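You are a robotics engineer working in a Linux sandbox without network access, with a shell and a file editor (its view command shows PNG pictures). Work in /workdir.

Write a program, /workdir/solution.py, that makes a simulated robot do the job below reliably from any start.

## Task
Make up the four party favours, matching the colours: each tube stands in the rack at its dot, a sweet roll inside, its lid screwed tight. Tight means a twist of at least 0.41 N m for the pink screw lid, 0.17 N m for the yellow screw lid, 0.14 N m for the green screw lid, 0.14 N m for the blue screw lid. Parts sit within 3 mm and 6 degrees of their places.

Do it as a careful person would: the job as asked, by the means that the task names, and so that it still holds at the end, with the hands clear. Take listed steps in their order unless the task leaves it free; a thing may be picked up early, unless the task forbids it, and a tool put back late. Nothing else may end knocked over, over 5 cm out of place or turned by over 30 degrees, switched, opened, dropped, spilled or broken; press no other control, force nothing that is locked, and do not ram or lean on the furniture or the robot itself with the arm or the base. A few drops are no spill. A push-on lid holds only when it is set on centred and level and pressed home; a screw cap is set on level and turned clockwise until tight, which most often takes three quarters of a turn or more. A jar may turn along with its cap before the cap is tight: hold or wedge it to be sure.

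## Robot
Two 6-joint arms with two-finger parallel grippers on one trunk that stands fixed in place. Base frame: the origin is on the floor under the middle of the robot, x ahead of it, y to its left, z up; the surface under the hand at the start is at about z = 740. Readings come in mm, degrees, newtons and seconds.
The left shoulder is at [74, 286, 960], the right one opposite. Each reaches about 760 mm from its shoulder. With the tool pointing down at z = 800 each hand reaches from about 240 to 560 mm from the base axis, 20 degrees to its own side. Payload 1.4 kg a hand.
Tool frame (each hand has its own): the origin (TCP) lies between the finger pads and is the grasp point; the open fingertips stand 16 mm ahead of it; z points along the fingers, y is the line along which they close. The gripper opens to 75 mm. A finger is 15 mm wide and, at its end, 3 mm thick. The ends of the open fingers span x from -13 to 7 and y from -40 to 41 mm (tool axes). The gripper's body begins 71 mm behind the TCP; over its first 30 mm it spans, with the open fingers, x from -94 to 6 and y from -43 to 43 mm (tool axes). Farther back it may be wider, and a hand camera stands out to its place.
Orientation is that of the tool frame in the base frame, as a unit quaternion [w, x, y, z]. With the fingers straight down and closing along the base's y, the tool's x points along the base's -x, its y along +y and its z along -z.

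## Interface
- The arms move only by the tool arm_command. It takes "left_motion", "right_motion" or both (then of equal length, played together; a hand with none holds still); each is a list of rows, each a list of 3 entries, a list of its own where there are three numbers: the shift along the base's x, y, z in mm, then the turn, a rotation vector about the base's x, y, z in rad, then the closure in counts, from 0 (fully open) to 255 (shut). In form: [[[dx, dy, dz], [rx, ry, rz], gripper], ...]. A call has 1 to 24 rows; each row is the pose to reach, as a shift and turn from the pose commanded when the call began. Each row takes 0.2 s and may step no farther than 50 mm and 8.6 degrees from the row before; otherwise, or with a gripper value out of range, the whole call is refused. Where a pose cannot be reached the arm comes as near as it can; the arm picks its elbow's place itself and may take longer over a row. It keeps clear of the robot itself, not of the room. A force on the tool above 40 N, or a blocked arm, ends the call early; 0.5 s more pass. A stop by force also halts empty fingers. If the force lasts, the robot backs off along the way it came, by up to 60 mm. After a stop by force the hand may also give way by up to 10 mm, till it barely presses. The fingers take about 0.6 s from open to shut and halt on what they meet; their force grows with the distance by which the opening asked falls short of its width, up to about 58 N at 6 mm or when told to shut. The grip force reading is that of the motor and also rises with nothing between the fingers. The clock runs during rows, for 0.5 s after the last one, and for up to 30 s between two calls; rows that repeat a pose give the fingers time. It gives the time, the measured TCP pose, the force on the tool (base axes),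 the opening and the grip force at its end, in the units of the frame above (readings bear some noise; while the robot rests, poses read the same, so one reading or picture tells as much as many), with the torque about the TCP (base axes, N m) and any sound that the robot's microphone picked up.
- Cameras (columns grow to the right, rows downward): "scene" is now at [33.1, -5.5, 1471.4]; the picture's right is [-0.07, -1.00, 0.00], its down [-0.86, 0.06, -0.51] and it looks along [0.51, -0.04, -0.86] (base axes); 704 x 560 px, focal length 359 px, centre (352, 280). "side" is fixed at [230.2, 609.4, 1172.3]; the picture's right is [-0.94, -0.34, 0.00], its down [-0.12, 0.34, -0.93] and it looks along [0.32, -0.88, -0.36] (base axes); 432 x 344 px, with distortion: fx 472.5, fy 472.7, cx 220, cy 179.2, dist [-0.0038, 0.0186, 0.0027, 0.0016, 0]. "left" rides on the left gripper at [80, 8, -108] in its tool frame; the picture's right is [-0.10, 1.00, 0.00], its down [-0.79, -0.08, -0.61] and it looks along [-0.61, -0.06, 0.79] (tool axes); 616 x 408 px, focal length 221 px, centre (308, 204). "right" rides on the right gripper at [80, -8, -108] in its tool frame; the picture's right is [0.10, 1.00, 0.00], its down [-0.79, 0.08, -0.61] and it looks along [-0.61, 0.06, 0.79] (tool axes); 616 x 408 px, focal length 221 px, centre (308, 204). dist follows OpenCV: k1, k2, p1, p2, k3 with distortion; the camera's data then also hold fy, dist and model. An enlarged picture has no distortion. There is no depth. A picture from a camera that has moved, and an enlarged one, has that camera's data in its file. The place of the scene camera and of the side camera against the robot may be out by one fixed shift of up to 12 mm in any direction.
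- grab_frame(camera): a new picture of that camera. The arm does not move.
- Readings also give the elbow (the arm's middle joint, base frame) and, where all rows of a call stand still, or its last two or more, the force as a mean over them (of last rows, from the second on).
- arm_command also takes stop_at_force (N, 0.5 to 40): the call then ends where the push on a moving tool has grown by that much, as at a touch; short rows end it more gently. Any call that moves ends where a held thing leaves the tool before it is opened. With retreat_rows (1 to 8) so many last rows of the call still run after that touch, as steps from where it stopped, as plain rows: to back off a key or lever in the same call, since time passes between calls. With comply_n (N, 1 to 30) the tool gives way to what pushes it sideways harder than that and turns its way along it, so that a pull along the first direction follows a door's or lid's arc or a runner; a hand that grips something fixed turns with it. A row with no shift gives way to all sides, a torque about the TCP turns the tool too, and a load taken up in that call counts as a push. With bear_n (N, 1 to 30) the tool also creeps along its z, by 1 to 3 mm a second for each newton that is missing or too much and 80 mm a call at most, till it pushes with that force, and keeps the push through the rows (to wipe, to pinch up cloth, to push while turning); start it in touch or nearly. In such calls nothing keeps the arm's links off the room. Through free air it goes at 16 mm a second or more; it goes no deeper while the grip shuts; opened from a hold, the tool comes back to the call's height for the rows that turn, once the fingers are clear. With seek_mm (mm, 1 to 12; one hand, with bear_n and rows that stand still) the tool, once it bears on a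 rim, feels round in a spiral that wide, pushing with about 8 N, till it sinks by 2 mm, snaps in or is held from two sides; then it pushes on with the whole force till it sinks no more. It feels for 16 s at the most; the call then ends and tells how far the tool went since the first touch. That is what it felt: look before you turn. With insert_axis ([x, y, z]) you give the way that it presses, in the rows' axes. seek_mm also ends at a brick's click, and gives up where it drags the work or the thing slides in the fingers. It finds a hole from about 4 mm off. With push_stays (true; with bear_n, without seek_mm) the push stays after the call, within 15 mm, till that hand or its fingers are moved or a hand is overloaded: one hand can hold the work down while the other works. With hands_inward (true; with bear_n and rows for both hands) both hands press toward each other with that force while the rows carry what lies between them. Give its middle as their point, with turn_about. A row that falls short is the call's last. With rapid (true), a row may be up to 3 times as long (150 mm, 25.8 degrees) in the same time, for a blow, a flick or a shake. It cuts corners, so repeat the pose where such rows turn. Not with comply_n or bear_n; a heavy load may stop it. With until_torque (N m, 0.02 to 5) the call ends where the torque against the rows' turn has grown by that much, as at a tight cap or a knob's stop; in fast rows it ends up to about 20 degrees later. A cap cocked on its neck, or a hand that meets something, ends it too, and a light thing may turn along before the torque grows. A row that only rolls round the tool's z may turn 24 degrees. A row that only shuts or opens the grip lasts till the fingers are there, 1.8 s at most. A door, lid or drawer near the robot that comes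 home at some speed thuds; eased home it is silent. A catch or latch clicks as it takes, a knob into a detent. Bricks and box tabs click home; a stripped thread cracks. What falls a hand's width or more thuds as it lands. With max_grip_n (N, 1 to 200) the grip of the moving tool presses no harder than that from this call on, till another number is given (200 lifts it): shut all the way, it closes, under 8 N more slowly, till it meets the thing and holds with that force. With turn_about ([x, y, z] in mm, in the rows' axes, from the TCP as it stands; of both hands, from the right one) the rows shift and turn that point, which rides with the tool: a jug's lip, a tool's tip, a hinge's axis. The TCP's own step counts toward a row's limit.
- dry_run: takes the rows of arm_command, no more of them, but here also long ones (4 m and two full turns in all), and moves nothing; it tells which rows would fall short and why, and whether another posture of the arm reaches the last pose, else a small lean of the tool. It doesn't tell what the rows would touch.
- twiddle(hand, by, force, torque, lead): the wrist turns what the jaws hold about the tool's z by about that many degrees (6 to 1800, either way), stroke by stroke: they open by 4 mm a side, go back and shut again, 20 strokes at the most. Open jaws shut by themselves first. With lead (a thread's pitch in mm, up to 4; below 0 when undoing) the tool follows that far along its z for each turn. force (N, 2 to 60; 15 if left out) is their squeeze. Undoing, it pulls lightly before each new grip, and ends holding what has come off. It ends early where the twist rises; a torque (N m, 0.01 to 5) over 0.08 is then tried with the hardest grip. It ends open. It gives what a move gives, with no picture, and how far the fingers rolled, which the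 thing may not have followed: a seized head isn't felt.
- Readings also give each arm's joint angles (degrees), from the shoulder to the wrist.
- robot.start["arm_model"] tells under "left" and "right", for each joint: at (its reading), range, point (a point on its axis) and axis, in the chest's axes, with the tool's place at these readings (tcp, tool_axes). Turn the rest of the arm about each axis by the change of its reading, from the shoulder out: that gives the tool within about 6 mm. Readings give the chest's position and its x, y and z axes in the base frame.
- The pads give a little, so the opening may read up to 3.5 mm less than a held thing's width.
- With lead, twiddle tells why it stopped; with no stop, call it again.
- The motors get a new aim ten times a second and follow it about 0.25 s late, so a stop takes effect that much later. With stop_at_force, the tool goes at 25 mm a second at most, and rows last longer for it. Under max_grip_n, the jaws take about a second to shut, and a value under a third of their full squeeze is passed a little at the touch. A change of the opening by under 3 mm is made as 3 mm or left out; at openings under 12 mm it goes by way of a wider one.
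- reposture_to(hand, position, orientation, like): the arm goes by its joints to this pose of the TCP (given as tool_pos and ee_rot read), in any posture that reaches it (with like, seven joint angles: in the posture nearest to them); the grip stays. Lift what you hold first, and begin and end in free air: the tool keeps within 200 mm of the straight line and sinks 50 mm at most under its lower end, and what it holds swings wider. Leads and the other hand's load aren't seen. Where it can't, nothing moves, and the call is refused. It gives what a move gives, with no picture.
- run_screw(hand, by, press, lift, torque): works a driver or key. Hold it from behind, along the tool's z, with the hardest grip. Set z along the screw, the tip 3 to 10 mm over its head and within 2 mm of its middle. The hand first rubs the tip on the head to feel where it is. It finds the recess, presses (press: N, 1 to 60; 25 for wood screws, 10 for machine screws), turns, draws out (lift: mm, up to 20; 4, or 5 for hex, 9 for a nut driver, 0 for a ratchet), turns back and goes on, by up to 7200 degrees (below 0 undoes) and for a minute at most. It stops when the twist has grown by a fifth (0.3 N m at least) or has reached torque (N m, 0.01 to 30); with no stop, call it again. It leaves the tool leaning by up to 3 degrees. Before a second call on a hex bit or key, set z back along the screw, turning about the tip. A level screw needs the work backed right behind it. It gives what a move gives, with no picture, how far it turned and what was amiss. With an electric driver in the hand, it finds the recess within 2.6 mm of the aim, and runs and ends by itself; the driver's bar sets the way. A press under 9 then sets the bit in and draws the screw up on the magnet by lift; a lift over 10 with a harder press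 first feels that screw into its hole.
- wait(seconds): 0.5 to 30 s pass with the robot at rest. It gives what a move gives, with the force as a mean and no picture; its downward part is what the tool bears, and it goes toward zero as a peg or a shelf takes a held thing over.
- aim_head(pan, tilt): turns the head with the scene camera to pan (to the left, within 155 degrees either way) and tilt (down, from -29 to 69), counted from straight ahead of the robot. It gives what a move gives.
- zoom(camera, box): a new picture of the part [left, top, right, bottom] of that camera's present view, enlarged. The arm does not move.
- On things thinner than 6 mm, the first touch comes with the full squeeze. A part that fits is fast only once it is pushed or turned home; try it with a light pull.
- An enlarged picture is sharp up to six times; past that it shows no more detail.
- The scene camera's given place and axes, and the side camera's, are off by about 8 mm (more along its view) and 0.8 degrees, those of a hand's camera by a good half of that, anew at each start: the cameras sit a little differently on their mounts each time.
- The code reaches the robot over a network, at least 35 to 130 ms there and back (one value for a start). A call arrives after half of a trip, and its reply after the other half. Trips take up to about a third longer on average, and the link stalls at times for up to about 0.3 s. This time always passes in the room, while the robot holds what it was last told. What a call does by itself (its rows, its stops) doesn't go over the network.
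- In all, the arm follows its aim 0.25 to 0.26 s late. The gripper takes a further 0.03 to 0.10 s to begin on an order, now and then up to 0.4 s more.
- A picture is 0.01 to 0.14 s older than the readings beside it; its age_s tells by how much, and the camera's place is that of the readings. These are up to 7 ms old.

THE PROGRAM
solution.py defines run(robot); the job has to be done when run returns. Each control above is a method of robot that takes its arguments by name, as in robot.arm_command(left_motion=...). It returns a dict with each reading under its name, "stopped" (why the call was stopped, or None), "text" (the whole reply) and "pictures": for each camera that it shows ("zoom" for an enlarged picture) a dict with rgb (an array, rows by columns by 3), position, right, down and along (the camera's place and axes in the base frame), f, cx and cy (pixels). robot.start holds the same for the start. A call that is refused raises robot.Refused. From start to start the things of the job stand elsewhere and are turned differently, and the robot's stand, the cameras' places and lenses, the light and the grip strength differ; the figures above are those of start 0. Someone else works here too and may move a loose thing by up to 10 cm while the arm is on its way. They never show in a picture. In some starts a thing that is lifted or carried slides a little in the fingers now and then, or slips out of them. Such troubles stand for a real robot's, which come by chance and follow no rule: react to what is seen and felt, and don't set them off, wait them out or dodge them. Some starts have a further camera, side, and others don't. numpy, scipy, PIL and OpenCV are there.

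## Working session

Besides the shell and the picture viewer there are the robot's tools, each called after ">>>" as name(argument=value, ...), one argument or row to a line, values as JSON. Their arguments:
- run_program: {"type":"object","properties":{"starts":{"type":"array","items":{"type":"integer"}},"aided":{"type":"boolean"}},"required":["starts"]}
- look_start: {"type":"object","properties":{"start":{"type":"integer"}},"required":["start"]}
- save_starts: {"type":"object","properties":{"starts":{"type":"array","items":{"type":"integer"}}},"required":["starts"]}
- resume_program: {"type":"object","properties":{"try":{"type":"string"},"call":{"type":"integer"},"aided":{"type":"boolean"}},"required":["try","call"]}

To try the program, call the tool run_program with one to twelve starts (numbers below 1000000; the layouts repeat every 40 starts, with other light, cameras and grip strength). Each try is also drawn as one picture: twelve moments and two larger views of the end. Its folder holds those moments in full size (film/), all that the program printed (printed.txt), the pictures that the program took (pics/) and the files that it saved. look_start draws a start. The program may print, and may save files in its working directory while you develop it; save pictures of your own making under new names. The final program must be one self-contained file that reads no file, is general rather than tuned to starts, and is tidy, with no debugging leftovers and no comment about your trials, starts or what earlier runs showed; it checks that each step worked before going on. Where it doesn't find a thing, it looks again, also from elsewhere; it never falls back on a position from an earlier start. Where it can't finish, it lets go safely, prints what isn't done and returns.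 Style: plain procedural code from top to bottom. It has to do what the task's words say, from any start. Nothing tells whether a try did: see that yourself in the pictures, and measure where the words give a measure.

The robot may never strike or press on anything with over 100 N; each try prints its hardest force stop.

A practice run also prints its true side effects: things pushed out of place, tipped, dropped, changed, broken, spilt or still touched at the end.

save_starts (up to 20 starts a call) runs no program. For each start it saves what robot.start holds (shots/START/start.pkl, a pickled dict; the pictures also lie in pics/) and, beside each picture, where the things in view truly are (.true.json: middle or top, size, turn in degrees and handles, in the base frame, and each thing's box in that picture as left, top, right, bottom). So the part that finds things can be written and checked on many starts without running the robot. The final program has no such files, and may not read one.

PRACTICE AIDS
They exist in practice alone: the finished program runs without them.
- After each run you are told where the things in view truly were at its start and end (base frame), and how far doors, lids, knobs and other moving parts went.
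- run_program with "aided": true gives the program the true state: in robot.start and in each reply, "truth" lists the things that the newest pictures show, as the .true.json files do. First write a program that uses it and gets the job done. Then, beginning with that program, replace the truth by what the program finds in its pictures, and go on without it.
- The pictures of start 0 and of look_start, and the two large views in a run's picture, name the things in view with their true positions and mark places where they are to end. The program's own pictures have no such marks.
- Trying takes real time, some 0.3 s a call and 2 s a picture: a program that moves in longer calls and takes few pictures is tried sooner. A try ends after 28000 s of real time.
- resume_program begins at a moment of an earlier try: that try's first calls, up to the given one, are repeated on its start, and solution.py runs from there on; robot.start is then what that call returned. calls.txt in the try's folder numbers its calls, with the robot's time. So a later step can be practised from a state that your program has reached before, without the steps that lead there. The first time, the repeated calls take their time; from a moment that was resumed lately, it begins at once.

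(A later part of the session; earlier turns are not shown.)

```bash
cd /workdir; cat src/p3_map.py; cat src/p4_plan.py
```

```text
# ---------------------------------------------------------------- mapping the table

AREA = np.array([[150.0, -480.0], [790.0, 420.0]])
CELL = 3.0


def patches(cam, colour, least):
    """Direction and size of each patch of a colour that lies on the table and covers so many square mm."""
    mask = cv2.dilate((cam[colour] > 0.4).astype(np.uint8), np.ones((5, 5)))
    count, _, stats, centres = cv2.connectedComponentsWithStats(mask)
    found = []
    for k in range(1, count):
        point = on_level(cam, ray(cam, centres[k]), TABLE + 30)
        scale = pixels_per_mm(cam, point)
        if (point[:2] > AREA[0]).all() and (point[:2] < AREA[1]).all() and stats[k, 4] > least * scale ** 2:
            found.append((ray(cam, centres[k]), max(stats[k, 2:4]) / scale / 2))
    return found


def best_match(cam, patch, poses):
    """Try a thing in several poses on a patch of its colour; returns the best of them and its match."""
    direction, size = patch
    tries = []
    for thing in poses:
        start = thing['foot'] + on_level(cam, direction, middle(thing)[2]) - middle(thing)
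        seen, match = spot(cam, {**thing, 'foot': start}, min(size, 70))
        slide = on_level(cam, middle(seen) - cam['position'], middle(thing)[2]) - middle(seen)
        tries.append(({**seen, 'foot': seen['foot'] + slide}, match))
    return max(tries, key=lambda result: result[1])


def find_rack(cam, known):
    """The rack, with the colour of the dot at each hole; a rack seen before keeps its way round."""
    poses = [thing_at('rack', 'brown', [0, 0, TABLE], turn(UP, yaw)) for yaw in range(0, 180, 6)]
    rack, match = max((best_match(cam, patch, poses) for patch in patches(cam, 'brown', 6000)),
                      key=lambda result: result[1], default=(None, 0))
    if match < 0.45:
        return known
    ways = [{**rack, 'frame': rack['frame'] @ turn(UP, yaw)} for yaw in (0, 180)]
    if known:
        rack = max(ways, key=lambda way: way['frame'][:, 0] @ known['frame'][:, 0])
        return {**fit(cam, rack, 0.01, True)[0], 'dots': known['dots']}
    readings = []
    for way in ways:
        rack = fit(cam, way, 0.01, True)[0]
        pixels = project(cam, rack['foot'] + np.array([[x, DOT_OFFSET, RACK_TOP] for x in HOLES]) @ rack['frame'].T)
        shown = np.array([sample(cv2.blur(cam[colour], (3, 3)), [pixels])[0] for colour in COLOURS])
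        colours, holes = linear_sum_assignment(-shown)
        readings.append((shown[colours, holes].sum(), {**rack, 'dots': {c: HOLES[k] for c, k in zip(COLOURS, holes)}}))
    dots, rack = max(readings, key=lambda reading: reading[0])
    return rack if dots > 2.3 else None


def candidates(cam, colour, kinds, fallen):
    """What each patch of a colour may be, with how well that is borne out and the pixels it covers."""
    found = []
    for patch, kind in itertools.product(patches(cam, colour, 200), kinds):
        groups = [[thing_at(kind, colour, [0, 0, TABLE])]]
        if fallen:
            groups.append([lying(kind, colour, yaw) for yaw in range(0, 180 if kind in ('lid', 'roll', 'tube') else 360, 15)])
        for poses in groups:
            thing, match = best_match(cam, patch, poses)
            if match > 0.4:
                ways = [thing, end_for_end(thing)] if kind == 'tube' and not upright(thing) else [thing]
                thing, quality = max((fit(cam, way, 0.01, True) for way in ways), key=lambda way: way[1])
                trust = spot(cam, thing, 2)[1] * min(quality, 1)
                if trust > 0.2:
                    found.append({**thing, 'trust': trust, 'covers': paint(cam['shown'].shape, silhouette(cam, thing)) > 0})
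    return found


def hole(rack, colour):
    return rack['foot'] + rack['frame'] @ [rack['dots'][colour], 0, HOLE_FLOOR]


def least_trust(parts):
    return min([thing['trust'] for thing in parts.values()] or [0])


def find_parts(cam, colour, rack, stages, fallen):
    """The parts of one colour by kind, at the stage that accounts best for the picture."""
    racked = thing_at('capped', colour, hole(rack, colour))
    if spot(cam, racked, 4)[1] > 0.5:
        return {'racked': {**racked, 'trust': 1.0}}
    found = candidates(cam, colour, set(sum(stages, ())), fallen)
    best, best_worth = {}, 0.0
    for kinds in stages:
        for parts in itertools.product(*([thing for thing in found if thing['kind'] == kind] for kind in kinds)):
            worth = sum(thing['covers'].sum() * (thing['trust'] - 0.35) for thing in parts)
            worth -= sum((a['covers'] & b['covers']).sum() for a, b in itertools.combinations(parts, 2))
            if worth > best_worth:
                best, best_worth = {thing['kind']: thing for thing in parts}, worth
    return best if fallen or least_trust(best) > 0.45 else find_parts(cam, colour, rack, stages, True)


def all_things(world):
    return [world['rack']] + [thing for parts in world['parts'].values() for thing in parts.values()]


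def cells(points):
    """Column and row of points on the maps of the table."""
    return (np.asarray(points)[..., :2] - AREA[0]) / CELL


def map_table(cam, things):
    """Two maps in mm: the distance to anything foreign on the table, and to that or the table's edge."""
    x, y = np.meshgrid(*(np.arange(low, high, CELL) for low, high in AREA.T))
    pixels = project(cam, np.stack([x, y, np.full_like(x, TABLE)], -1))
    known = np.zeros(cam['value'].shape, np.uint8)
    for thing in things:
        known |= paint(known.shape, silhouette(cam, thing) if thing['kind'] == 'rack' else [hull(cam, body_points(thing))])
    margin = 2 * int(7 * pixels_per_mm(cam, np.array([450, 0, TABLE]))) + 1
    bare = np.maximum((cam['saturation'] < 0.18) & (cam['value'] > 0.55), cv2.dilate(known, np.ones((margin, margin))))
    bare = cv2.remap(bare, *pixels.astype(np.float32).transpose(2, 0, 1), cv2.INTER_NEAREST)
    bare = cv2.morphologyEx(cv2.medianBlur(bare, 3), cv2.MORPH_OPEN, np.ones((3, 3)))
    outline = max(cv2.findContours(bare, cv2.RETR_EXTERNAL, cv2.CHAIN_APPROX_SIMPLE)[0], key=cv2.contourArea)
    top = cv2.fillConvexPoly(np.zeros_like(bare), cv2.convexHull(outline), 1)
    foreign = cv2.erode(top, np.ones((5, 5))) & (1 - bare)
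    return [CELL * cv2.distanceTransform(free, cv2.DIST_L2, 5) for free in (1 - foreign, top & bare)]


def map_value(grid, points):
    column, row = np.clip(np.round(cells(points)), 0, np.array(grid.shape[::-1]) - 1).astype(int).T
    return grid[row, column]


# ---------------------------------------------------------------- planning grasps and paths

FOREIGN_HEIGHT = 75.0
ROOMY = 8.0
# Tilts of the tool against a thing's axis, each with its cost, by whether the thing stands before and after.
TILTS = {(True, True): [(tilt, 0.1 * abs(tilt)) for tilt in (0, 10, 20, 30, 40, 50, 58, 65, -10, -20, -30)],
         (False, True): [(65, 0), (58, 0), (72, 1), (50, 2), (-50, 6), (-40, 7)],
         (False, False): [(90, 0), (-90, 1), (110, 2), (-70, 3), (130, 4), (-50, 5)]}
OTHER = {'left': 'right', 'right': 'left'}
NO_PLAN = {'worth': -1e9, 'room': -1.0}
CENTRE = np.array([380.0, 0.0, TABLE])
FAILED_GRASPS = []


def box_points(low, high):
    return list(itertools.product(*(np.linspace(a, b, int((b - a) / 14) + 2) for a, b in zip(low, high))))


def hand_points(gap):
    """Points on the fingers, body, wrist and camera, in the tool frame."""
    points = []
    for z, side in itertools.product((16, 8, 0, -10, -20, -30, -40, -52, -62), (-1, 1)):
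        back = np.interp(z, [-52, -40, -20, 0, 16], [-90, -57, -35, -17, -6])
        thick = np.interp(z, [-57, -40, -20, 0, 16], [29, 20, 12, 6, 3])
        points += [(x, side * (gap / 2 + y), z) for x in np.linspace(back, 8, int((8 - back) / 12) + 2) for y in (0, thick)]
    points += box_points((-94, -43, -71), (8, 43, -71)) + box_points((74, -20, -127), (98, 20, -103))
    points += [(x, 0, -85 - x / 4) for x in range(8, 80, 12)] + box_points((5, -45, -200), (15, 45, -140))
    return np.array(points)


def opening(kind, skew=0.0):
    return min(2 * BULK[kind][0] + (16 if kind == 'lid' else 18) + 0.5 * abs(skew), 75)


def name(thing):
    return f"{thing['colour']} {thing['kind']}"


def clearance(world, points, *ignored):
    """The least distance from the points to anything that stands on the table."""
    least = np.hypot(map_value(world['foreign'], points), np.maximum(points[:, 2] - TABLE - FOREIGN_HEIGHT, 0)).min()
    for thing in all_things(world):
        if name(thing) not in [name(other) for other in ignored if other]:
            half, (radius, height) = (RACK_HALF, (0, RACK_TOP)) if thing['kind'] == 'rack' else (0, BULK[thing['kind']])
            local = np.abs((points - point_on(thing, height / 2)) @ thing['frame'])
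            aside = np.maximum(np.hypot(*np.maximum(local[:, :2] - half, 0).T) - radius, 0)
            least = min(least, np.hypot(aside, np.maximum(local[:, 2] - height / 2, 0)).min())
    return least


def grasp_point(thing, R):
    """Where the tool goes to pinch the thing; at a low thing it stays back so that the fingertips clear its base."""
    p = point_on(thing, GRIP[thing['kind']][0]) - R @ PINCH
    tips = p + np.array(list(itertools.product((-6, 8), (0,), (16,)))) @ R.T
    return p + UP * max(0.0, body_points(thing)[:, 2].min() + 3.5 - tips[:, 2].min())


def best_grasp(world, hand, thing, tilt, ignored, skews=(0,)):
    """The best way to grip the thing at this tilt: its worth, its clearance and the tool's axes.

    A lying thing may be taken askew: the closing fingers turn it into line."""
    best = (-1e9, -1.0, None)
    ways = itertools.product(range(0, 360, 12), [0]) if upright(thing) else itertools.product([180 * (tilt < 0)], skews)
    for yaw, skew in ways:
        R = turn(UP, skew) @ thing['frame'] @ attitude(yaw, tilt)
        p = grasp_point(thing, R)
        if reachable(hand, p, R, 20) and reachable(hand, p + 55 * UP, R, 20):
            points = hand_points(opening(thing['kind'], skew))
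            placed = p + points @ R.T
            if placed[points[:, 2] < -15, 2].min() > TABLE + 12:
                room = clearance(world, placed, *ignored)
                q = joints(hand, p, R)
                failures = sum(failed == name(thing) and np.trace(axes.T @ R) > 2.8 for failed, axes in FAILED_GRASPS)
                worth = min(room, 18) - 0.03 * abs(q[5]) - 0.04 * abs(q[4] - 90) - 0.1 * abs(skew) - 4 * failures
                best = max(best, (worth, room, R), key=lambda grasp: grasp[0])
    return best


def plan_transfer(world, thing, there, target=None):
    """The hand and the tool's axes at both ends for putting the thing there, with the least clearance."""
    best = NO_PLAN
    ways = [thing, end_for_end(thing)] if thing['kind'] == 'roll' and not upright(thing) else [thing]
    for hand, way, (tilt, cost) in itertools.product(SIDE, ways, TILTS[upright(thing), upright(there)]):
        if 18 - cost > best['worth'] and not (target and tilt < 0):
            start = best_grasp(world, hand, way, tilt, [thing], (0, -15, 15, -30, 30, -45, 45))
            end = best_grasp(world, hand, there, tilt, [thing, target]) if start[1] >= 0 else start
            worth = min(start[0], end[0]) - cost
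            if end[1] >= 0 and worth > best['worth']:
                best = {'worth': worth, 'room': min(start[1], end[1]), 'hand': hand, 'thing': way, 'there': there,
                        'target': target, 'start': start[2], 'end': end[2]}
    return best


def stroke_yaws(hand, foot):
    """The yaws between which a hand above this place screws a lid down."""
    ahead = heading(foot - shoulder(hand))
    return ahead + 88, ahead - 88


def screwing_hand(world, tube):
    """The hand that can best turn a lid on this tube from straight above, if any can."""
    points = hand_points(opening('capped'))
    for hand in sorted(SIDE, key=lambda hand: np.linalg.norm(tube['foot'] - shoulder(hand))):
        p = tube['foot'] + (GRIP['capped'][0] + PINCH[2]) * UP
        axes = [attitude(yaw, 0) for yaw in np.linspace(*stroke_yaws(hand, p), 9)]
        if (all(reachable(hand, p + 40 * UP, R, 15) for R in axes)
                and clearance(world, np.vstack([p + points @ R.T for R in axes]), tube) > ROOMY):
            return hand
    return None


def free_spots(world, thing, near):
    """Places where the thing could stand, the roomiest and nearest to a point first."""
    spots = []
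    for x, y in itertools.product(*(np.arange(low, high, 15.0) for low, high in AREA.T)):
        foot = np.array([x, y, TABLE])
        edge = map_value(world['room'], foot)
        if edge > 36 and x < world['rack']['foot'][0]:
            room = min(clearance(world, foot[None] + 10 * UP, thing), edge + 10)
            if room > 36:
                spots.append((min(room, 70) - 0.06 * np.linalg.norm(foot - near), foot))
    return [foot for _, foot in sorted(spots, key=lambda spot: -spot[0])]


def resting_poses(world, thing, place, standing):
    """The ways in which the thing can stand, or else lie, at a place."""
    kind, colour = thing['kind'], thing['colour']
    poses = [thing_at(kind, colour, place)] if standing else [lying(kind, colour, yaw, place) for yaw in range(0, 360, 30)]
    return [there for there in poses if clearance(world, body_points(there), thing) > 4]


def changed(world, there):
    """The world as it would be with one thing put elsewhere."""
    colour = there['colour']
    return {**world, 'parts': {**world['parts'], colour: {**world['parts'][colour], there['kind']: there}}}


def plan_move_aside(world, thing, suits, standing=True, spacing=0):
    """A transfer of the thing to a free spot where it suits; spots that don't suit rule out those within the spacing."""
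    best, barred = NO_PLAN, [(thing['foot'], 40 * upright(thing))]
    for place in free_spots(world, thing, CENTRE):
        if all(np.linalg.norm(place - other) >= radius for other, radius in barred):
            poses = [there for there in resting_poses(world, thing, place, standing) if suits(changed(world, there), there)]
            best = max([best] + [plan_transfer(world, thing, there) for there in poses], key=lambda plan: plan['worth'])
            if poses or spacing:
                barred.append((place, max(spacing, 40)))
            if best['room'] >= ROOMY or len(barred) > 7:
                break
    return best


def plan_stand_up(world, thing):
    """Stand a fallen thing up; if it lies badly for that, first lay it where it can be done."""
    def liftable(world, there):
        return any(best_grasp(world, hand, there, 65, [there])[1] > ROOMY for hand in SIDE)

    def suits(world, there):
        return there['kind'] in ('roll', 'lid') or screwing_hand(world, there)

    plan = plan_move_aside(world, thing, suits)
    if plan['room'] < 4:
        plan = max(plan, plan_move_aside(world, thing, liftable, False), key=lambda plan: plan['room'])
    return plan


def plan_meeting(world, hand, favour):
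    """Where the other hand can hold the lifted favour from the side, and the yaws left to this hand there."""
    other, points = OTHER[hand], hand_points(60)
    best = None
    for dx, dy, z in itertools.product(range(-120, 121, 30), range(-180, 181, 30), range(855, 950, 15)):
        foot = np.array([favour['foot'][0] + dx, favour['foot'][1] + dy, z])
        cost = z + 0.15 * math.hypot(dx, dy) - 1.5 * min(map_value(world['room'], foot), 80)
        if best and cost >= best['cost']:
            continue
        ahead = heading(foot - shoulder(other))
        R = attitude(ahead, 86)
        path = [foot + HOLD_HEIGHT * UP - back * R[:, 2] for back in (0, 35, 70)]
        if not all(reachable(other, p, R, 25) for p in path):
            continue
        p = foot + (GRIP['capped'][0] + PINCH[2]) * UP
        yaws = [yaw for yaw in ahead + np.arange(60, -61, -10) if reachable(hand, p + 10 * UP, attitude(yaw, 0), 20)]
        if len(yaws) > 7 and clearance(world, np.vstack([p + points @ R.T for p in path]), favour) > 25:
            best = {'cost': cost, 'foot': foot, 'side': R, 'yaws': (yaws[0], yaws[-1])}
    return best


def sweep(hand, start, end, shares):
    """Poses between two poses, going round the shoulder; the tool's lean is kept apart from its yaw."""
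    ends = []
    for p, R in (start, end):
        d = p - shoulder(hand)
        quaternion = Rotation.from_matrix(R @ DOWN).as_quat()
        yaw = math.degrees(2 * math.atan2(quaternion[2], quaternion[3]))
        lean = Rotation.from_matrix(turn(UP, -yaw) @ R @ DOWN).as_rotvec()
        ends.append(np.array([math.hypot(d[0], d[1]), heading(d), d[2], (yaw - heading(d) + 180) % 360 - 180, *lean]))
    poses = []
    for share in shares:
        radius, azimuth, z, twist, *lean = ends[0] + share * (ends[1] - ends[0])
        poses.append((shoulder(hand) + turn(UP, azimuth) @ [radius, 0, z],
                      turn(UP, azimuth + twist) @ Rotation.from_rotvec(lean).as_matrix() @ DOWN))
    return poses


def raised(hand, pose, z):
    """The pose at a greater height, drawn in and leant outward as far as the arm needs there."""
    p, R = pose
    inward = unit((shoulder(hand) - p) * [1, 1, 0])
    for back in range(0, 160, 5):
        higher = (np.array([p[0], p[1], max(z, p[2])]) + back * inward, turn(np.cross(UP, inward), back / 5) @ R)
        if z <= p[2] or reachable(hand, *higher, 6):
            break
    return higher


def plan_path(world, hand, start, end, points, shift, *ignored):
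    """Waypoints up, across and down, as low as leaves good clearance for the points that ride with the tool."""
    def room(pose):
        placed = pose[0] - shift + points @ pose[1].T
        return min(clearance(world, placed, *ignored), placed[:, 2].min() - TABLE + 5)

    ends = [(pose[0], room(pose)) for pose in (start, end)]
    best = (-1e9, [end])
    for z in np.arange(min(start[0][2], end[0][2]), 1041, 20):
        way = [start, raised(hand, start, z), raised(hand, end, z), end]
        margin = 0.0
        for a, b in zip(way, way[1:]):
            steps = int(np.linalg.norm(b[0] - a[0]) / 20 + Rotation.from_matrix(b[1] @ a[1].T).magnitude() * 6) + 2
            for p, R in sweep(hand, a, b, np.linspace(0, 1, steps)[1:]):
                needed = min([25] + [gap - 3 + 0.4 * np.linalg.norm((p - at)[:2]) for at, gap in ends])
                margin = min(margin, room((p, R)) - needed - 5 * (not reachable(hand, p, R)))
        if margin > best[0]:
            best = (margin, way[1:])
        if margin >= 0:
            break
    return best[1]
```

```bash
cd /workdir; cat src/p5_motion.py; cat src/dbg.py
```

```text
# ---------------------------------------------------------------- moving and looking

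NOW = {}
HANDS = {}
SIGHTINGS = []


def tool(hand):
    w, x, y, z = NOW[hand + '_ee_rot']
    return np.array(NOW[hand + '_tool_pos'], float), Rotation.from_quat([x, y, z, w]).as_matrix()


def gap(hand):
    return NOW[hand + '_finger_gap']


def require(condition, trouble):
    """Break off the present step unless the condition holds."""
    if not condition:
        raise RuntimeError(trouble)


def play(robot, hand, poses, **options):
    """Send poses as rows. They count from the pose read, which takes out the sag of the arm."""
    p0, R0 = tool(hand)
    rows = [[(p - p0).tolist(), Rotation.from_matrix(R @ R0.T).as_rotvec().tolist(), HANDS[hand]['closure']] for p, R in poses]
    NOW.update(robot.arm_command(**{hand + '_motion': rows}, **options))
    for holder, state in HANDS.items():
        if state['load'] and gap(holder) < state['width'] - 6:
            state['load'] = None
            require(False, 'it slipped out of the fingers')
    return NOW['stopped']


def try_move(robot, hand, p, R, step=45, **options):
    """Go to a pose, easing in and out; returns why the arm stopped short, if it did."""
    for _ in range(6):
        start = tool(hand)
        poses = sweep(hand, start, (p, R), np.linspace(0, 1, 9))
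        length = sum(max(np.linalg.norm(b[0] - a[0]) / step, np.degrees(Rotation.from_matrix(b[1] @ a[1].T).magnitude()) / 7.5)
                     for a, b in zip(poses, poses[1:]))
        count = int(length * math.pi / 2) + 1
        shares = 0.5 - 0.5 * np.cos(np.linspace(0, math.pi, min(count, 22) + 1)[1:])
        poses = sweep(hand, start, (p, R), shares * min(1.0, 22 / count))
        stopped = play(robot, hand, poses + poses[-1:], **options)
        if stopped or count <= 22:
            return stopped
    return None


def move(robot, hand, p, R, within=None, **options):
    """Go to a pose, and correct what the arm's friction leaves till it is within so many mm."""
    for _ in range(3 if within else 1):
        stopped = try_move(robot, hand, p, R, **options)
        require(not stopped, f'the {hand} hand was stopped: {stopped}')
        if within and np.linalg.norm(tool(hand)[0] - p) < within:
            break
    require(not within or np.linalg.norm(tool(hand)[0] - p) < within + 5, f'the {hand} hand fell short')


def edge_to(robot, hand, p, R):
    """Go to a pose nearby, always arriving from the same side so as to take up the play in the gears."""
    aside = 5 * unit(np.cross(UP, p - shoulder(hand))) + 3 * UP
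    if np.linalg.norm(tool(hand)[0] - p) > 12 or not np.allclose(R, tool(hand)[1], atol=0.05):
        move(robot, hand, p + aside, R, step=12)
    stopped = play(robot, hand, [(p + share * aside, R) for share in (1, 1, 0.66, 0.33, 0, 0)])
    require(not stopped, f'the {hand} hand was stopped: {stopped}')


def shift_by(robot, hand, offset, **options):
    p, R = tool(hand)
    move(robot, hand, p + offset, R, **options)


def set_gap(robot, hand, width):
    HANDS[hand].update(closure=int(round(255 * (1 - min(width, 75) / 75))), load=None)
    play(robot, hand, [tool(hand)] * 2)


def squeeze(robot, hand, thing, force, width):
    """Shut the fingers on a thing, check its width and note how it lies in the hand."""
    HANDS[hand].update(closure=255, width=width)
    play(robot, hand, [tool(hand)] * 3, max_grip_n=force)
    require(abs(gap(hand) + 1 - width) < 4, 'the grip has the wrong width')
    p, R = tool(hand)
    axis = thing['frame'][:, 2]
    spin = onto(axis, unit(axis - (axis @ R[:, 1]) * R[:, 1]))
    take(hand, {**thing, 'foot': p + spin @ (thing['foot'] - p), 'frame': spin @ thing['frame']})


def take(hand, thing):
    p, R = tool(hand)
    HANDS[hand]['load'] = {**thing, 'foot': R.T @ (thing['foot'] - p), 'frame': R.T @ thing['frame']}


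def held(hand):
    """The hand's load where it is now."""
    p, R = tool(hand)
    load = HANDS[hand]['load']
    return {**load, 'foot': p + R @ load['foot'], 'frame': R @ load['frame']}


def pose_to_stand(hand, foot, axis, R):
    """The tool pose, with axes near R, at which the hand's load stands at foot along axis."""
    load = HANDS[hand]['load']
    R = onto(R @ load['frame'][:, 2], axis) @ R
    return foot - R @ load['foot'], R


def travel(robot, world, hand, p, R, *ignored):
    """Go to a pose over whatever stands in the way."""
    load = HANDS[hand]['load']
    points = np.vstack([hand_points(gap(hand))] + ([body_points(load)] if load else []))
    for waypoint in plan_path(world, hand, tool(hand), (p, R), points, HANDS[hand]['shift'], *ignored):
        if np.linalg.norm(waypoint[0] - tool(hand)[0]) > 4 or not np.allclose(waypoint[1], tool(hand)[1], atol=0.03):
            move(robot, hand, *waypoint, step=28 if load else 45)


def park(robot, world, hand):
    """Take a hand out of the scene camera's view."""
    p, R = np.array([250.0, 430.0 * SIDE[hand], 1020.0]), attitude(0, 0)
    if np.linalg.norm(tool(hand)[0] - p) > 30:
        if world:
            travel(robot, world, hand, p, R)
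        else:
            move(robot, hand, p, R)


def zoom(robot, camera, box):
    picture = robot.zoom(camera=camera, box=[float(side) for side in box])['pictures']['zoom']
    return {key: picture[key] if key == 'rgb' else np.array(picture[key], float)
            for key in ('rgb', 'position', 'right', 'down', 'along', 'f', 'cx', 'cy')}


def look(robot, hand, points, margin):
    """A picture from a hand's camera, enlarged to show the points with a margin in mm."""
    lens = robot.start['pictures'][hand]
    place = mounted(hand, *tool(hand), HANDS[hand]['mount'])
    view = {**lens, **place}
    size = np.array(lens['rgb'].shape[1::-1], float)
    pixels = np.clip(project(view, points), 0, size)
    extent = np.ptp(pixels, axis=0) + 2 * margin * pixels_per_mm(view, np.mean(points, 0))
    half = size / 2 * np.clip((extent / size).max(), 1 / 6, 1)
    centre = np.clip((pixels.min(0) + pixels.max(0)) / 2, half, size - half)
    return develop({**zoom(robot, hand, [*(centre - half), *(centre + half)]), **place})


def locate(cam, thing, within):
    """The thing as a hand's camera shows it, near where it is expected."""
    lean = {'lid': 0.1, 'rack': 4.0 if within > 20 else 1.0}.get(thing['kind'], 4.0)
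    seen, match = spot(cam, thing, within)
    seen, quality = fit(cam, seen, lean)
    if quality < 0.6 or np.linalg.norm(middle(seen) - middle(thing)) > 6:
        again, match = spot(cam, seen, 8)
        seen, quality = max((seen, quality), fit(cam, again, lean), key=lambda result: result[1])
    require(match > 0.25 and quality > 0.35, f"the {name(thing)} isn't where it was")
    return seen


def see(robot, hand, thing, within):
    return locate(look(robot, hand, body_points(thing), within + 6), thing, within)


def calibrate(robot, hand):
    """Measure how the hand's camera sits, against its own fingers over the pale table."""
    side, results = SIDE[hand], []
    set_gap(robot, hand, 75)
    for y, yaw, tilt in ((230, -50, 0), (200, -20, 0), (230, -30, 45)):
        move(robot, hand, np.array([270.0, y * side, 980.0]), attitude(yaw * side, tilt))
        results.append(fit_mount(hand, develop(zoom(robot, hand, [178, 110, 438, 282])), gap(hand)))
        if results[-1][1] > 0.65:
            break
    HANDS[hand]['mount'] = max(results, key=lambda result: result[1])[0]


def scene_picture(robot, columns):
    """The table as one large picture, joined from enlarged parts of the scene camera's view."""
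    lens = NOW['scene']
    corners = [[x, y, z] for x, z in ((AREA[0, 0] + 20, TABLE), (AREA[1, 0] - 20, TABLE + 90)) for y in AREA[:, 1] * 0.92]
    size = np.array(lens['rgb'].shape[1::-1], float)
    pixels = np.clip(project(lens, corners), 0, size)
    low, extent = pixels.min(0), np.ptp(pixels, axis=0)
    rows = columns - 1
    tile = size * max(extent[0] / columns / size[0], extent[1] / rows / size[1]) * (1.02 if rows > 1 else 1)
    cam = None
    for y, x in itertools.product(np.linspace(0, extent[1] - tile[1], rows), np.linspace(0, extent[0] - tile[0], columns)):
        corner = np.clip(low + [x, y], 0, size - tile)
        part = zoom(robot, 'scene', [*corner, *(corner + tile)])
        cam = cam or {**part, 'rgb': np.zeros((*(extent * size / tile)[::-1].astype(int), 3), np.uint8)}
        warp = np.array([[1, 0, cam['cx'] - part['cx']], [0, 1, cam['cy'] - part['cy']]])
        cv2.warpAffine(part['rgb'], warp, cam['rgb'].shape[1::-1], cam['rgb'], borderMode=cv2.BORDER_TRANSPARENT)
    return develop({**cam, 'position': cam['position'] + NOW['drift']})


def view_from_hand(robot, world, hand, y):
    """A picture of the table from a raised hand, in the scene camera's reckoning."""
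    p = np.array([260.0, y, 1000.0])
    move(robot, hand, p, attitude(0, 0))
    cam = look(robot, hand, [p + [200, 0, -250]], 1000)
    park(robot, world, hand)
    return {**cam, 'position': cam['position'] - HANDS[hand]['shift']}


def survey(robot, old, tight, troubled):
    """Map the table with the hands out of the way; what isn't plain is sought closer up, then from the hands."""
    for hand in SIDE:
        park(robot, old, hand)
    NOW['drift'] = np.median([offset for _, offset in SIGHTINGS] or [np.zeros(3)], 0) * [1, 1, 0]
    for hand in SIDE:
        HANDS[hand]['shift'] = np.median([offset for by, offset in SIGHTINGS if by == hand] or [NOW['drift']], 0) - NOW['drift']
    rack, parts, scene = old and old['rack'], {colour: {} for colour in COLOURS}, None
    for columns, hand in ((2, None), (3, None), (0, 'right'), (0, 'left')):
        cam = view_from_hand(robot, old, hand, 150.0 * SIDE[hand]) if hand else scene_picture(robot, columns)
        scene = scene or cam
        if not (rack and hand):
            rack = find_rack(cam, rack)
        for colour in COLOURS:
            if rack and least_trust(parts[colour]) < 0.4:
                fallen = troubled or old and not all(upright(thing) for thing in old['parts'][colour].values())
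                found = find_parts(cam, colour, rack, STAGES[2:] if colour in tight else STAGES, fallen)
                parts[colour] = max(parts[colour], found, key=least_trust)
        if min(least_trust(found) for found in parts.values()) >= (0.3 if columns > 2 else 0.4):
            break
    require(rack, "the rack isn't to be seen")
    world = {'rack': rack, 'parts': parts}
    world['foreign'], world['room'] = map_table(scene, all_things(world))
    return world


# ================= development logging (not part of the final program)
import pickle as _pickle, time as _time, traceback as _tb
np.set_printoptions(precision=1, suppress=True, linewidth=250)
_D = {'n': 0, 'truth': {}, 'calls': 0, 'log': []}
_G = globals()
_NAMES = {'lid': 'screw lid', 'roll': 'sweet roll', 'tube': 'banded tube'}
def _wrap(name):
    def deco(f):
        orig = _G[name]
        _G[name] = lambda *a, **k: f(orig, *a, **k)
    return deco
class _Robot:
    def __init__(self, r): self._r = r; self.start = r.start; self.Refused = r.Refused
    def __getattr__(self, name):
        f = getattr(self._r, name)
        def g(**k):
            _D['calls'] += 1
            r = f(**k)
            for t in r.get('truth', []): _D['truth'][t['name']] = {**t, 'call': _D['calls']}
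            return r
        return g
def _tell(colour):
    T = _D['truth']
    if T and colour in COLOURS:
        return ' | '.join('%s %s y%s t%s' % (k, [int(v) for v in T[colour + ' ' + n]['centre']], int(T[colour + ' ' + n]['yaw']), T[colour + ' ' + n]['tilt']) for k, n in _NAMES.items() if colour + ' ' + n in T and T[colour + ' ' + n]['call'] == _D['calls'])
    return ''
@_wrap('play')
def _(orig, robot, hand, poses, **o):
    try:
        return orig(robot, hand, poses, **o)
    finally:
        p, R = tool(hand)
        print('  #%d %.1f %s n%d' % (_D['calls'], NOW['clock'], hand[0], len(poses)), p, 'err', p - poses[-1][0], '%.1f' % np.degrees(Rotation.from_matrix(R @ poses[-1][1].T).magnitude()), 'j6 %d' % NOW[hand + '_joint angles'][6], 'F', np.array(NOW[hand + '_wrist_force']), 'Tz', NOW[hand + '_wrist_torque'][2], NOW[OTHER[hand] + '_wrist_torque'][2], 'gap', gap(hand), NOW[hand + '_grasp_force'], o or '', NOW['stopped'] or '', *[l for l in NOW['text'].split('\n') if 'reach' in l or 'sound' in l or 'heard' in l or 'itself' in l])
@_wrap('spot')
def _(orig, *a, **k):
    r = orig(*a, **k); _D['match'] = r[1]; return r
@_wrap('fit')
def _(orig, cam, thing, lean=4.0, level=False):
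    r = orig(cam, thing, lean, level)
    if not level:
        s = r[0]
        print('    fit #%d %s %s m%.2f q%.2f' % (_D['calls'], s['colour'], s['kind'], _D.get('match', 0), r[1]), s['foot'], 'moved', middle(s) - middle(thing), 'lean', np.degrees(s['frame'][:2, 2]), 'lid %.1f' % s['lid'] if s['kind'] == 'capped' else '', _tell(s['colour']))
        _D['log'].append((_D['calls'], {k: cam[k] for k in ('position', 'right', 'down', 'along', 'f', 'cx', 'cy')}, thing, s, r[1], dict(_D['truth'])))
    return r
@_wrap('sight_both')
def _(orig, *a):
    r = orig(*a); print('    both:', (held(a[1])['foot'] - socket(r, held(a[1])['colour'])[0]) @ r['frame']); return r
@_wrap('survey')
def _(orig, *a):
    w = orig(*a)
    print('SURVEY #%d' % _D['calls'], 'drift', NOW['drift'], [HANDS[h]['shift'] for h in SIDE], 'rack', w['rack']['foot'][:2], *['%s:%s' % (c[0], ','.join('%s%s%s%.2f' % (k[:3], '' if upright(t) else '/%d' % heading(t['frame'][:, 2]), t['foot'][:2].astype(int), t['trust']) for k, t in w['parts'][c].items())) for c in COLOURS])
    for c in COLOURS:
        if _D['truth'] and (len(w['parts'][c]) < 3 and 'racked' not in w['parts'][c] or a[3]): print('   true', c, ' | '.join('%s %s y%s t%s' % (k, [int(v) for v in t['centre']], int(t['yaw']), t['tilt']) for k, n in _NAMES.items() for t in [_D['truth'].get(c + ' ' + n)] if t))
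    return w
@_wrap('choose_step')
def _(orig, *a):
    p = orig(*a)
    if p: print('STEP', p['colour'], p['hand'], 'room %.0f' % p['room'], *(['screw'] if 'screw' in p else [p['thing']['kind'], '->', p['target'] and p['target']['kind'], p['there']['foot'], 'tilt %.0f' % angle_between(p['end'][:, 2], -UP)]))
    return p
for _name in ('approach', 'close_in', 'lift', 'let_go', 'lower_till_touch', 'bring_over', 'line_up', 'sink', 'screw_down', 'hold_from_side', 'tighten', 'release_side', 'put_down', 'set_on_table'):
    def _say(orig, *a, _name=_name, **k):
        print(' >', _name); return orig(*a, **k)
    _wrap(_name)(_say)
@_wrap('require')
def _(orig, c, t):
    if not c: print('TROUBLE #%d' % _D['calls'], t); _D.setdefault('troubles', []).append('#%d %s' % (_D['calls'], t))
    if len(_D.get('troubles', [])) > _D.get('most', 10): raise KeyboardInterrupt
    return orig(c, t)
_run = run
def run(robot):
    import sys, io, contextlib
    out = io.StringIO(); t0 = _time.time()
    try:
        with contextlib.redirect_stdout(out):
            try: _run(_Robot(robot))
            except KeyboardInterrupt: print('too many troubles')
            except Exception: print(_tb.format_exc())
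    finally:
        open('log.txt', 'w').write(out.getvalue())
        _pickle.dump((_D['log'], HANDS), open('fits.pkl', 'wb'))
        print('troubles:', _D.get('troubles'), 'real %.0f s' % (_time.time() - t0)); print(*out.getvalue().strip().split('\n')[-1:])
```

```bash
cd /workdir; cat src/p6_job.py
```

```text
# ---------------------------------------------------------------- the steps of the job

def as_read(hand, thing):
    """A mapped thing where this hand should find it; its readings and the map differ by some mm."""
    return {**thing, 'foot': thing['foot'] + HANDS[hand]['shift']}


def first_sight(hand, thing, seen):
    """Learn the difference between this hand and the map; if it has jumped, the thing has been moved."""
    shift = middle(seen) - middle(thing)
    jump = np.linalg.norm(shift - HANDS[hand]['shift'])
    SIGHTINGS.append((hand, shift + NOW['drift']))
    require(jump < 26, f"the {name(thing)} isn't where the map has it")
    HANDS[hand]['shift'] = shift


def over(thing, R, clear):
    """The grasp pose, raised till the fingertips are so far above the thing."""
    p = grasp_point(thing, R)
    tips = p[2] + min((R @ [x, 0, 16])[2] for x in (-6, 8))
    return p + UP * (body_points(thing)[:, 2].max() + clear - tips), R


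def approach(robot, world, hand, thing, R):
    """Bring the open hand just above a mapped thing; returns it as seen, and the tool's axes set true to it."""
    set_gap(robot, hand, opening(thing['kind'], 90 - angle_between(thing['frame'][:, 2], R[:, 1])))
    travel(robot, world, hand, *over(as_read(hand, thing), R, 35))
    seen = see(robot, hand, as_read(hand, thing), 45)
    first_sight(hand, thing, seen)
    R = onto(thing['frame'][:, 2], seen['frame'][:, 2]) @ R
    move(robot, hand, *over(seen, R, 8))
    return seen, R


def close_in(robot, hand, thing, R, force):
    """From just above a thing, make sure that it keeps still, come down round it and grip it."""
    for _ in range(4):
        before, thing = thing, see(robot, hand, thing, 20)
        R = onto(before['frame'][:, 2], thing['frame'][:, 2]) @ R
        if np.linalg.norm(over(thing, R, 8)[0] - tool(hand)[0]) > 4:
            move(robot, hand, *over(thing, R, 8))
        if np.linalg.norm(middle(thing) - middle(before)) < 6:
            move(robot, hand, grasp_point(thing, R), R, 1.8, stop_at_force=20)
            HANDS[hand]['origin'] = None
            squeeze(robot, hand, thing, force, 2 * BULK[thing['kind']][0])
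            return thing
    require(False, f'the {name(thing)} is moving')


def check_load(robot, hand):
    """See how the load hangs; where the picture doesn't tell, the fingers still feel that it is there."""
    with contextlib.suppress(RuntimeError):
        take(hand, see(robot, hand, held(hand), 12))


def lift(robot, hand, mapped, height):
    HANDS[hand]['origin'] = mapped
    shift_by(robot, hand, height * UP, step=15)
    check_load(robot, hand)


def let_go(robot, hand):
    """Open the fingers and draw them up off the load."""
    thing = held(hand)
    set_gap(robot, hand, opening(thing['kind']) - 4)
    R = tool(hand)[1]
    shift_by(robot, hand, UP * (over(thing, R, 25)[0] - grasp_point(thing, R))[2], step=20)
    return thing


def lower_till_touch(robot, hand, depth):
    """Go down till the load bears on something, at most so far."""
    p, R = tool(hand)
    for _ in range(6):
        stopped = try_move(robot, hand, p - depth * UP, R, 5, stop_at_force=6)
        before = tool(hand)[0][2]
        try_move(robot, hand, tool(hand)[0] - 4 * UP, R, 2)
        if before - tool(hand)[0][2] < 2:
            try_move(robot, hand, tool(hand)[0] + 3 * UP, R, 2)
            return
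        if not stopped:
            break
    require(False, 'nothing bears the load')


def set_on_table(robot, world, hand, there, R):
    """Carry the load to a free spot and leave it there."""
    foot, axis = as_read(hand, there)['foot'], there['frame'][:, 2]
    travel(robot, world, hand, *pose_to_stand(hand, foot + 30 * UP, axis, R), there)
    check_load(robot, hand)
    move(robot, hand, *pose_to_stand(hand, foot + 18 * UP, axis, R), 5)
    lower_till_touch(robot, hand, 45)
    let_go(robot, hand)


def put_down(robot, world, hand):
    """Put a lifted load back, or on the nearest free spot that the hand can reach as it holds it."""
    origin, load = HANDS[hand]['origin'], held(hand)
    axis = HANDS[hand]['load']['frame'][:, 2]
    tilt = math.degrees(math.atan2(-axis[0], -axis[2]))
    shift_by(robot, hand, UP * np.clip(TABLE + 110 - load['foot'][2], 0, 35), step=15)
    for place in [origin['foot'] * [1, 1, 0] + TABLE * UP] + free_spots(world, origin, load['foot']):
        for there in resting_poses(world, origin, place, -55 < tilt < 78):
            _, room, R = best_grasp(world, hand, there, tilt, [origin])
            if room > 2:
                return set_on_table(robot, world, hand, there, R)
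    lower_till_touch(robot, hand, 200)
    let_go(robot, hand)


def socket(target, colour):
    """The middle of the opening that takes the load, and its axis."""
    if target['kind'] == 'rack':
        return hole(target, colour) + (RACK_TOP - HOLE_FLOOR) * target['frame'][:, 2], target['frame'][:, 2]
    return point_on(target, BULK['tube'][1]), target['frame'][:, 2]


def sight_both(robot, hand, target, within):
    """Measure the load and its target in one picture; returns the target."""
    load = held(hand)
    mouth, axis = socket(target, load['colour'])
    around = mouth + np.array([[-40, -60, 0], [40, 60, 0]]) if target['kind'] == 'rack' else body_points(target)
    cam = look(robot, hand, np.vstack([body_points(load), around]), 200 if target['kind'] == 'rack' and within > 20 else within)
    if load['kind'] != 'roll' or (load['foot'] - mouth) @ axis > -15:
        take(hand, locate(cam, load, 12))
        cam = hide(cam, body_points(held(hand)))
    return locate(cam, target, within)


def offset_from(hand, target):
    """Where the load's foot is from the target's opening, in the target's axes."""
    return (held(hand)['foot'] - socket(target, HANDS[hand]['load']['colour'])[0]) @ target['frame']


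def line_up(robot, hand, target, R, height, tolerance, nudge=0.0):
    """Bring the load's foot to a height over the target's opening till the camera shows it centred."""
    for attempt in range(7):
        mouth, axis = socket(target, HANDS[hand]['load']['colour'])
        aim = height * axis + nudge * unit(np.cross(R[:, 1], axis))
        edge_to(robot, hand, *pose_to_stand(hand, mouth + aim, axis, R))
        target = sight_both(robot, hand, target, 10)
        miss = offset_from(hand, target) - aim @ target['frame']
        if math.hypot(*miss[:2]) < tolerance + 0.15 * attempt and abs(miss[2]) < 3:
            return target
    require(False, f"the load won't line up with the {target['kind']}")


def bring_over(robot, world, plan):
    """Carry the load over its target, sight that and come nearer."""
    hand, target = plan['hand'], plan['target']
    mouth = socket(as_read(hand, target), plan['thing']['colour'])[0]
    travel(robot, world, hand, *pose_to_stand(hand, mouth + 30 * UP, UP, plan['end']), plan['thing'])
    seen = sight_both(robot, hand, as_read(hand, target), 25 if target['kind'] == 'rack' else 40)
    first_sight(hand, target, seen)
    if plan['thing']['kind'] == 'lid':
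        take(hand, {**held(hand), 'frame': seen['frame']})
    return line_up(robot, hand, seen, plan['end'], 12, 4.0)


def sink(robot, hand, target, depth):
    """Lower the load's foot so far past the target's opening; returns the target and the depth seen."""
    shift_by(robot, hand, -(offset_from(hand, target)[2] + depth) * target['frame'][:, 2], step=4)
    target = sight_both(robot, hand, target, 10)
    return target, -offset_from(hand, target)[2]


def engage(robot, hand, target, R):
    """Start the load on or in its target; where it catches on the rim, lift it and try beside that."""
    for nudge in (0, 0, 1.2, -1.2, 2.2, -2.2):
        target, depth = sink(robot, hand, line_up(robot, hand, target, R, 4.5, 0.7, nudge), 7)
        if depth > 3.5:
            return target
        shift_by(robot, hand, (depth + 8) * UP)
        target = sight_both(robot, hand, target, 10)
    require(False, f"the load catches on the {target['kind']}")


def put_roll_in(robot, hand, tube, R):
    """Lower the roll into the middle of the tube till the fingertips are just above the rim."""
    tube = line_up(robot, hand, tube, R, 5, 1.0)
    load = HANDS[hand]['load']
    tips = min((np.array([x, 0, 16]) - load['foot']) @ load['frame'][:, 2] for x in (-6, 8))
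    tube = sink(robot, hand, tube, tips - 8)[0]
    for _ in range(4):
        miss = offset_from(hand, tube) + [0, 0, tips - 4]
        if math.hypot(*miss[:2]) < 1.0 and miss[2] < 2.5:
            break
        shift_by(robot, hand, -tube['frame'] @ miss)
        tube = sight_both(robot, hand, tube, 10)
    require(offset_from(hand, tube)[2] < -30, "the roll won't go in")


def put_lid_on(robot, hand, tube, R):
    sink(robot, hand, engage(robot, hand, tube, R), BULK['tube'][1] - LID_REST)


def put_in_rack(robot, hand, rack, R):
    sink(robot, hand, engage(robot, hand, rack, R), RACK_TOP - HOLE_FLOOR)


def transfer(robot, world, plan):
    """Pick a thing up and put it where the plan says."""
    hand, thing = plan['hand'], plan['thing']
    close_in(robot, hand, *approach(robot, world, hand, thing, plan['start']), GRIP[thing['kind']][1])
    lift(robot, hand, thing, 22)
    if plan['target'] is None:
        set_on_table(robot, world, hand, plan['there'], plan['end'])
    else:
        put = {'roll': put_roll_in, 'lid': put_lid_on, 'capped': put_in_rack}[thing['kind']]
        put(robot, hand, bring_over(robot, world, plan), plan['end'])
        let_go(robot, hand)


def screw_down(robot, world, hand, favour):
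    """Run the lid down its thread while pressing the tube on the table; ends gripping the lid."""
    first, last = stroke_yaws(hand, favour['foot'])
    seen, R = approach(robot, world, hand, favour, attitude(first, 0))
    for stroke in range(7):
        seen = close_in(robot, hand, seen, R, GRIP['capped'][1])
        if seen['lid'] < LID_SEAT + (0.6 if stroke < 3 else 2):
            return
        p, R = tool(hand)
        angles = np.linspace(0, first - last, 20)
        press = max(7, 13 * (np.linalg.norm((p - shoulder(hand))[:2]) / 442) ** 1.5)
        stopped = play(robot, hand, [(p - press / 2 * UP, R)] + [(p - press * UP, turn(R[:, 2], angle) @ R) for angle in angles]
                       + [(p - share * press * UP, turn(R[:, 2], angles[-1]) @ R) for share in (0.5, 0.1, 0.1)])
        require(not stopped, f'the lid would not turn: {stopped}')
        set_gap(robot, hand, opening('capped'))
        move(robot, hand, over(seen, R, 14)[0], tool(hand)[1])
        move(robot, hand, *over(seen, R, 8))
    require(False, "the lid won't go down its thread")


def twist_on(hand):
    """The twist between the two hands."""
    return (NOW[hand + '_wrist_torque'][2] - NOW[OTHER[hand] + '_wrist_torque'][2]) / 2


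def hold_from_side(robot, hand, favour, R):
    """Grip the foot of a favour that hangs in the other hand."""
    set_gap(robot, hand, 62)
    p = point_on(favour, HOLD_HEIGHT)
    inner = p - 230 * unit(R[:, 2] * [1, 1, 0])
    move(robot, hand, np.array([inner[0], inner[1], 1000.0]), attitude(heading(R[:, 2]), 35))
    HANDS[hand]['beside'] = True
    move(robot, hand, p - 70 * R[:, 2], R)
    for back, within in ((32, 45), (2, 12)):
        favour = see(robot, hand, favour, within)
        true = onto(UP, favour['frame'][:, 2]) @ R
        move(robot, hand, point_on(favour, HOLD_HEIGHT) - back * true[:, 2], true, 1.5, step=15)
    squeeze(robot, hand, favour, 200, 2 * BULK['tube'][0])


def tighten(robot, hand, colour, span):
    """Turn the lid against the other hand, stroke by stroke, till the twist shows that it is tight."""
    R_first, straining = tool(hand)[1], 0
    for _ in range(8):
        favour = held(hand)
        squeeze(robot, hand, favour, 200, 2 * BULK['lid'][0])
        p, R = tool(hand)
        for _ in range(60):
            turned = np.degrees(Rotation.from_matrix(tool(hand)[1] @ R.T).as_rotvec() @ R[:, 2])
            if turned > span - 6:
                break
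            step = 3 if twist_on(hand) > 0.1 else 7
            play(robot, hand, [(p, turn(R[:, 2], turned + angle) @ R) for angle in (step / 2, step, step)])
            straining += twist_on(hand) > TIGHT[colour] + 0.05
            if twist_on(hand) > TIGHT[colour] + 0.19 or straining > 14:
                return
        set_gap(robot, hand, opening('capped') - 4)
        move(robot, hand, p, R_first)
        favour = see(robot, hand, favour, 10)
        R = onto(-R_first[:, 2], favour['frame'][:, 2]) @ R_first
        move(robot, hand, grasp_point(favour, R), R, 1.5)
        take(hand, favour)
    require(False, "the lid won't get tight")


def release_side(robot, hand):
    """Open the hand that holds from the side and draw it back."""
    set_gap(robot, hand, 62)
    p, R = tool(hand)
    move(robot, hand, p - 70 * R[:, 2], R)
    HANDS[hand]['beside'] = False
    inner = p - 230 * unit(R[:, 2] * [1, 1, 0])
    move(robot, hand, np.array([inner[0], inner[1], 1000.0]), attitude(heading(R[:, 2]), 35))
    park(robot, None, hand)


def close_favour(robot, world, hand, favour, tight):
    """Screw a resting lid down, tighten it in the air and stand the favour back."""
    meeting = plan_meeting(world, hand, favour)
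    require(meeting, 'there is no room for both hands')
    screw_down(robot, world, hand, favour)
    lift(robot, hand, favour, 32)
    first, last = meeting['yaws']
    travel(robot, world, hand, *pose_to_stand(hand, meeting['foot'] + HANDS[hand]['shift'], held(hand)['frame'][:, 2], attitude(first, 0)), favour)
    other = OTHER[hand]
    hold_from_side(robot, other, held(hand), meeting['side'])
    tighten(robot, hand, favour['colour'], first - last)
    tight.add(favour['colour'])
    release_side(robot, other)
    put_down(robot, world, hand)


def clear_hands(robot, world):
    """After a step has been broken off: put down what the hands hold and draw them clear."""
    for hand in SIDE:
        if HANDS[hand]['beside']:
            top = OTHER[hand]
            if HANDS[hand]['load'] and not HANDS[top]['load']:
                favour, HANDS[hand]['load'] = held(hand), None
                squeeze(robot, top, favour, GRIP['capped'][1], 2 * BULK['lid'][0])
            release_side(robot, hand)
    for hand in SIDE:
        if HANDS[hand]['load'] and HANDS[hand]['origin']:
            put_down(robot, world, hand)
        elif tool(hand)[0][2] < 900 or HANDS[hand]['load']:
            if HANDS[hand]['closure'] == 255:
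                set_gap(robot, hand, HANDS[hand]['width'] + 12)
            move(robot, hand, *raised(hand, tool(hand), tool(hand)[0][2] + 40), step=20)


# ---------------------------------------------------------------- choosing what to do

def next_step(world, colour, tight):
    """The next step for one colour, as a plan with its clearance."""
    parts, rack = world['parts'][colour], world['rack']
    for thing in parts.values():
        if not upright(thing):
            return plan_stand_up(world, thing)
    if colour in tight:
        return plan_transfer(world, parts['capped'], thing_at('capped', colour, hole(rack, colour)), rack)
    tube = parts.get('tube') or parts.get('filled') or parts['capped']
    hand = screwing_hand(world, tube)
    if 'capped' in parts:
        return {'room': ROOMY, 'hand': hand, 'screw': tube} if hand else NO_PLAN
    if not hand:
        return plan_move_aside(world, tube, screwing_hand)
    kind, height = ('roll', 30) if 'roll' in parts else ('lid', LID_REST)
    return plan_transfer(world, parts[kind], thing_at(kind, colour, point_on(tube, height)), tube)


def make_room(world, colour, tight):
    """A step that moves one of the colour's parts, or a neighbour, so that its next step has room."""
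    def suits(world, there):
        plan = next_step(world, colour, tight)
        return plan['room'] >= ROOMY and ('screw' in plan or plan['target'] or name(plan['thing']) != name(there))

    def distance(thing):
        return min(np.linalg.norm(thing['foot'] - part['foot']) for part in world['parts'][colour].values())

    loose = [thing for owner, parts in world['parts'].items() for kind, thing in parts.items()
             if upright(thing) and kind != 'racked' and (kind != 'capped' or owner in tight)]
    for thing in sorted(loose, key=distance)[:7]:
        if thing['colour'] == colour or suits(changed(world, {**thing, 'foot': -UP}), thing):
            plan = plan_move_aside(world, thing, suits, spacing=70)
            if plan['room'] >= 5:
                return plan
    return NO_PLAN


def choose_step(world, tight, setbacks):
    """The step that has room, for the favour that is furthest on and has given the least trouble."""
    parts = world['parts']
    waiting = [colour for colour in COLOURS if parts[colour] and 'racked' not in parts[colour] and setbacks[colour] < 12]
    best = NO_PLAN
    for planner in (next_step, make_room):
        for colour in sorted(waiting, key=lambda colour: (setbacks[colour] // 3, len(parts[colour]))):
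            best = max(best, {**planner(world, colour, tight), 'colour': colour}, key=lambda plan: plan['room'])
            if best['room'] >= (ROOMY if planner is next_step else 5):
                return best
        if best['room'] >= 5:
            break
    return best if best['room'] > 1 else None


def run(robot):
    NOW.update(robot.start)
    SIGHTINGS.clear()
    FAILED_GRASPS.clear()
    for hand in SIDE:
        HANDS[hand] = {'closure': 0, 'load': None, 'width': 0, 'origin': None, 'beside': False,
                       'mount': np.zeros(6), 'shift': np.zeros(3)}
    for hand in sorted(SIDE, key=lambda hand: abs(tool(hand)[0][1])):
        calibrate(robot, hand)
        park(robot, None, hand)
    NOW.update(robot.aim_head(pan=0, tilt=60))
    NOW['scene'] = robot.grab_frame(camera='scene')['pictures']['scene']

    world, tight, setbacks, troubled = None, set(), dict.fromkeys(COLOURS, 0), False
    for _ in range(90):
        plan = None
        try:
            clear_hands(robot, world)
            world, troubled = survey(robot, world, tight, troubled), False
            plan = choose_step(world, tight, setbacks)
            if not plan:
                break
            if 'screw' in plan:
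                close_favour(robot, world, plan['hand'], plan['screw'], tight)
            else:
                transfer(robot, world, plan)
        except (RuntimeError, robot.Refused) as trouble:
            print(f'{trouble}; looking again')
            troubled = True
            if plan:
                setbacks[plan['colour']] += 1
                if 'thing' in plan:
                    FAILED_GRASPS.extend((name(plan['thing']), plan[end]) for end in ('start', 'end'))

    undone = [colour for colour in COLOURS if colour not in tight or 'racked' not in world['parts'][colour]]
    print('Not finished: ' + ', '.join(undone) if undone else 'All four favours are tight and stand in the rack.')
```

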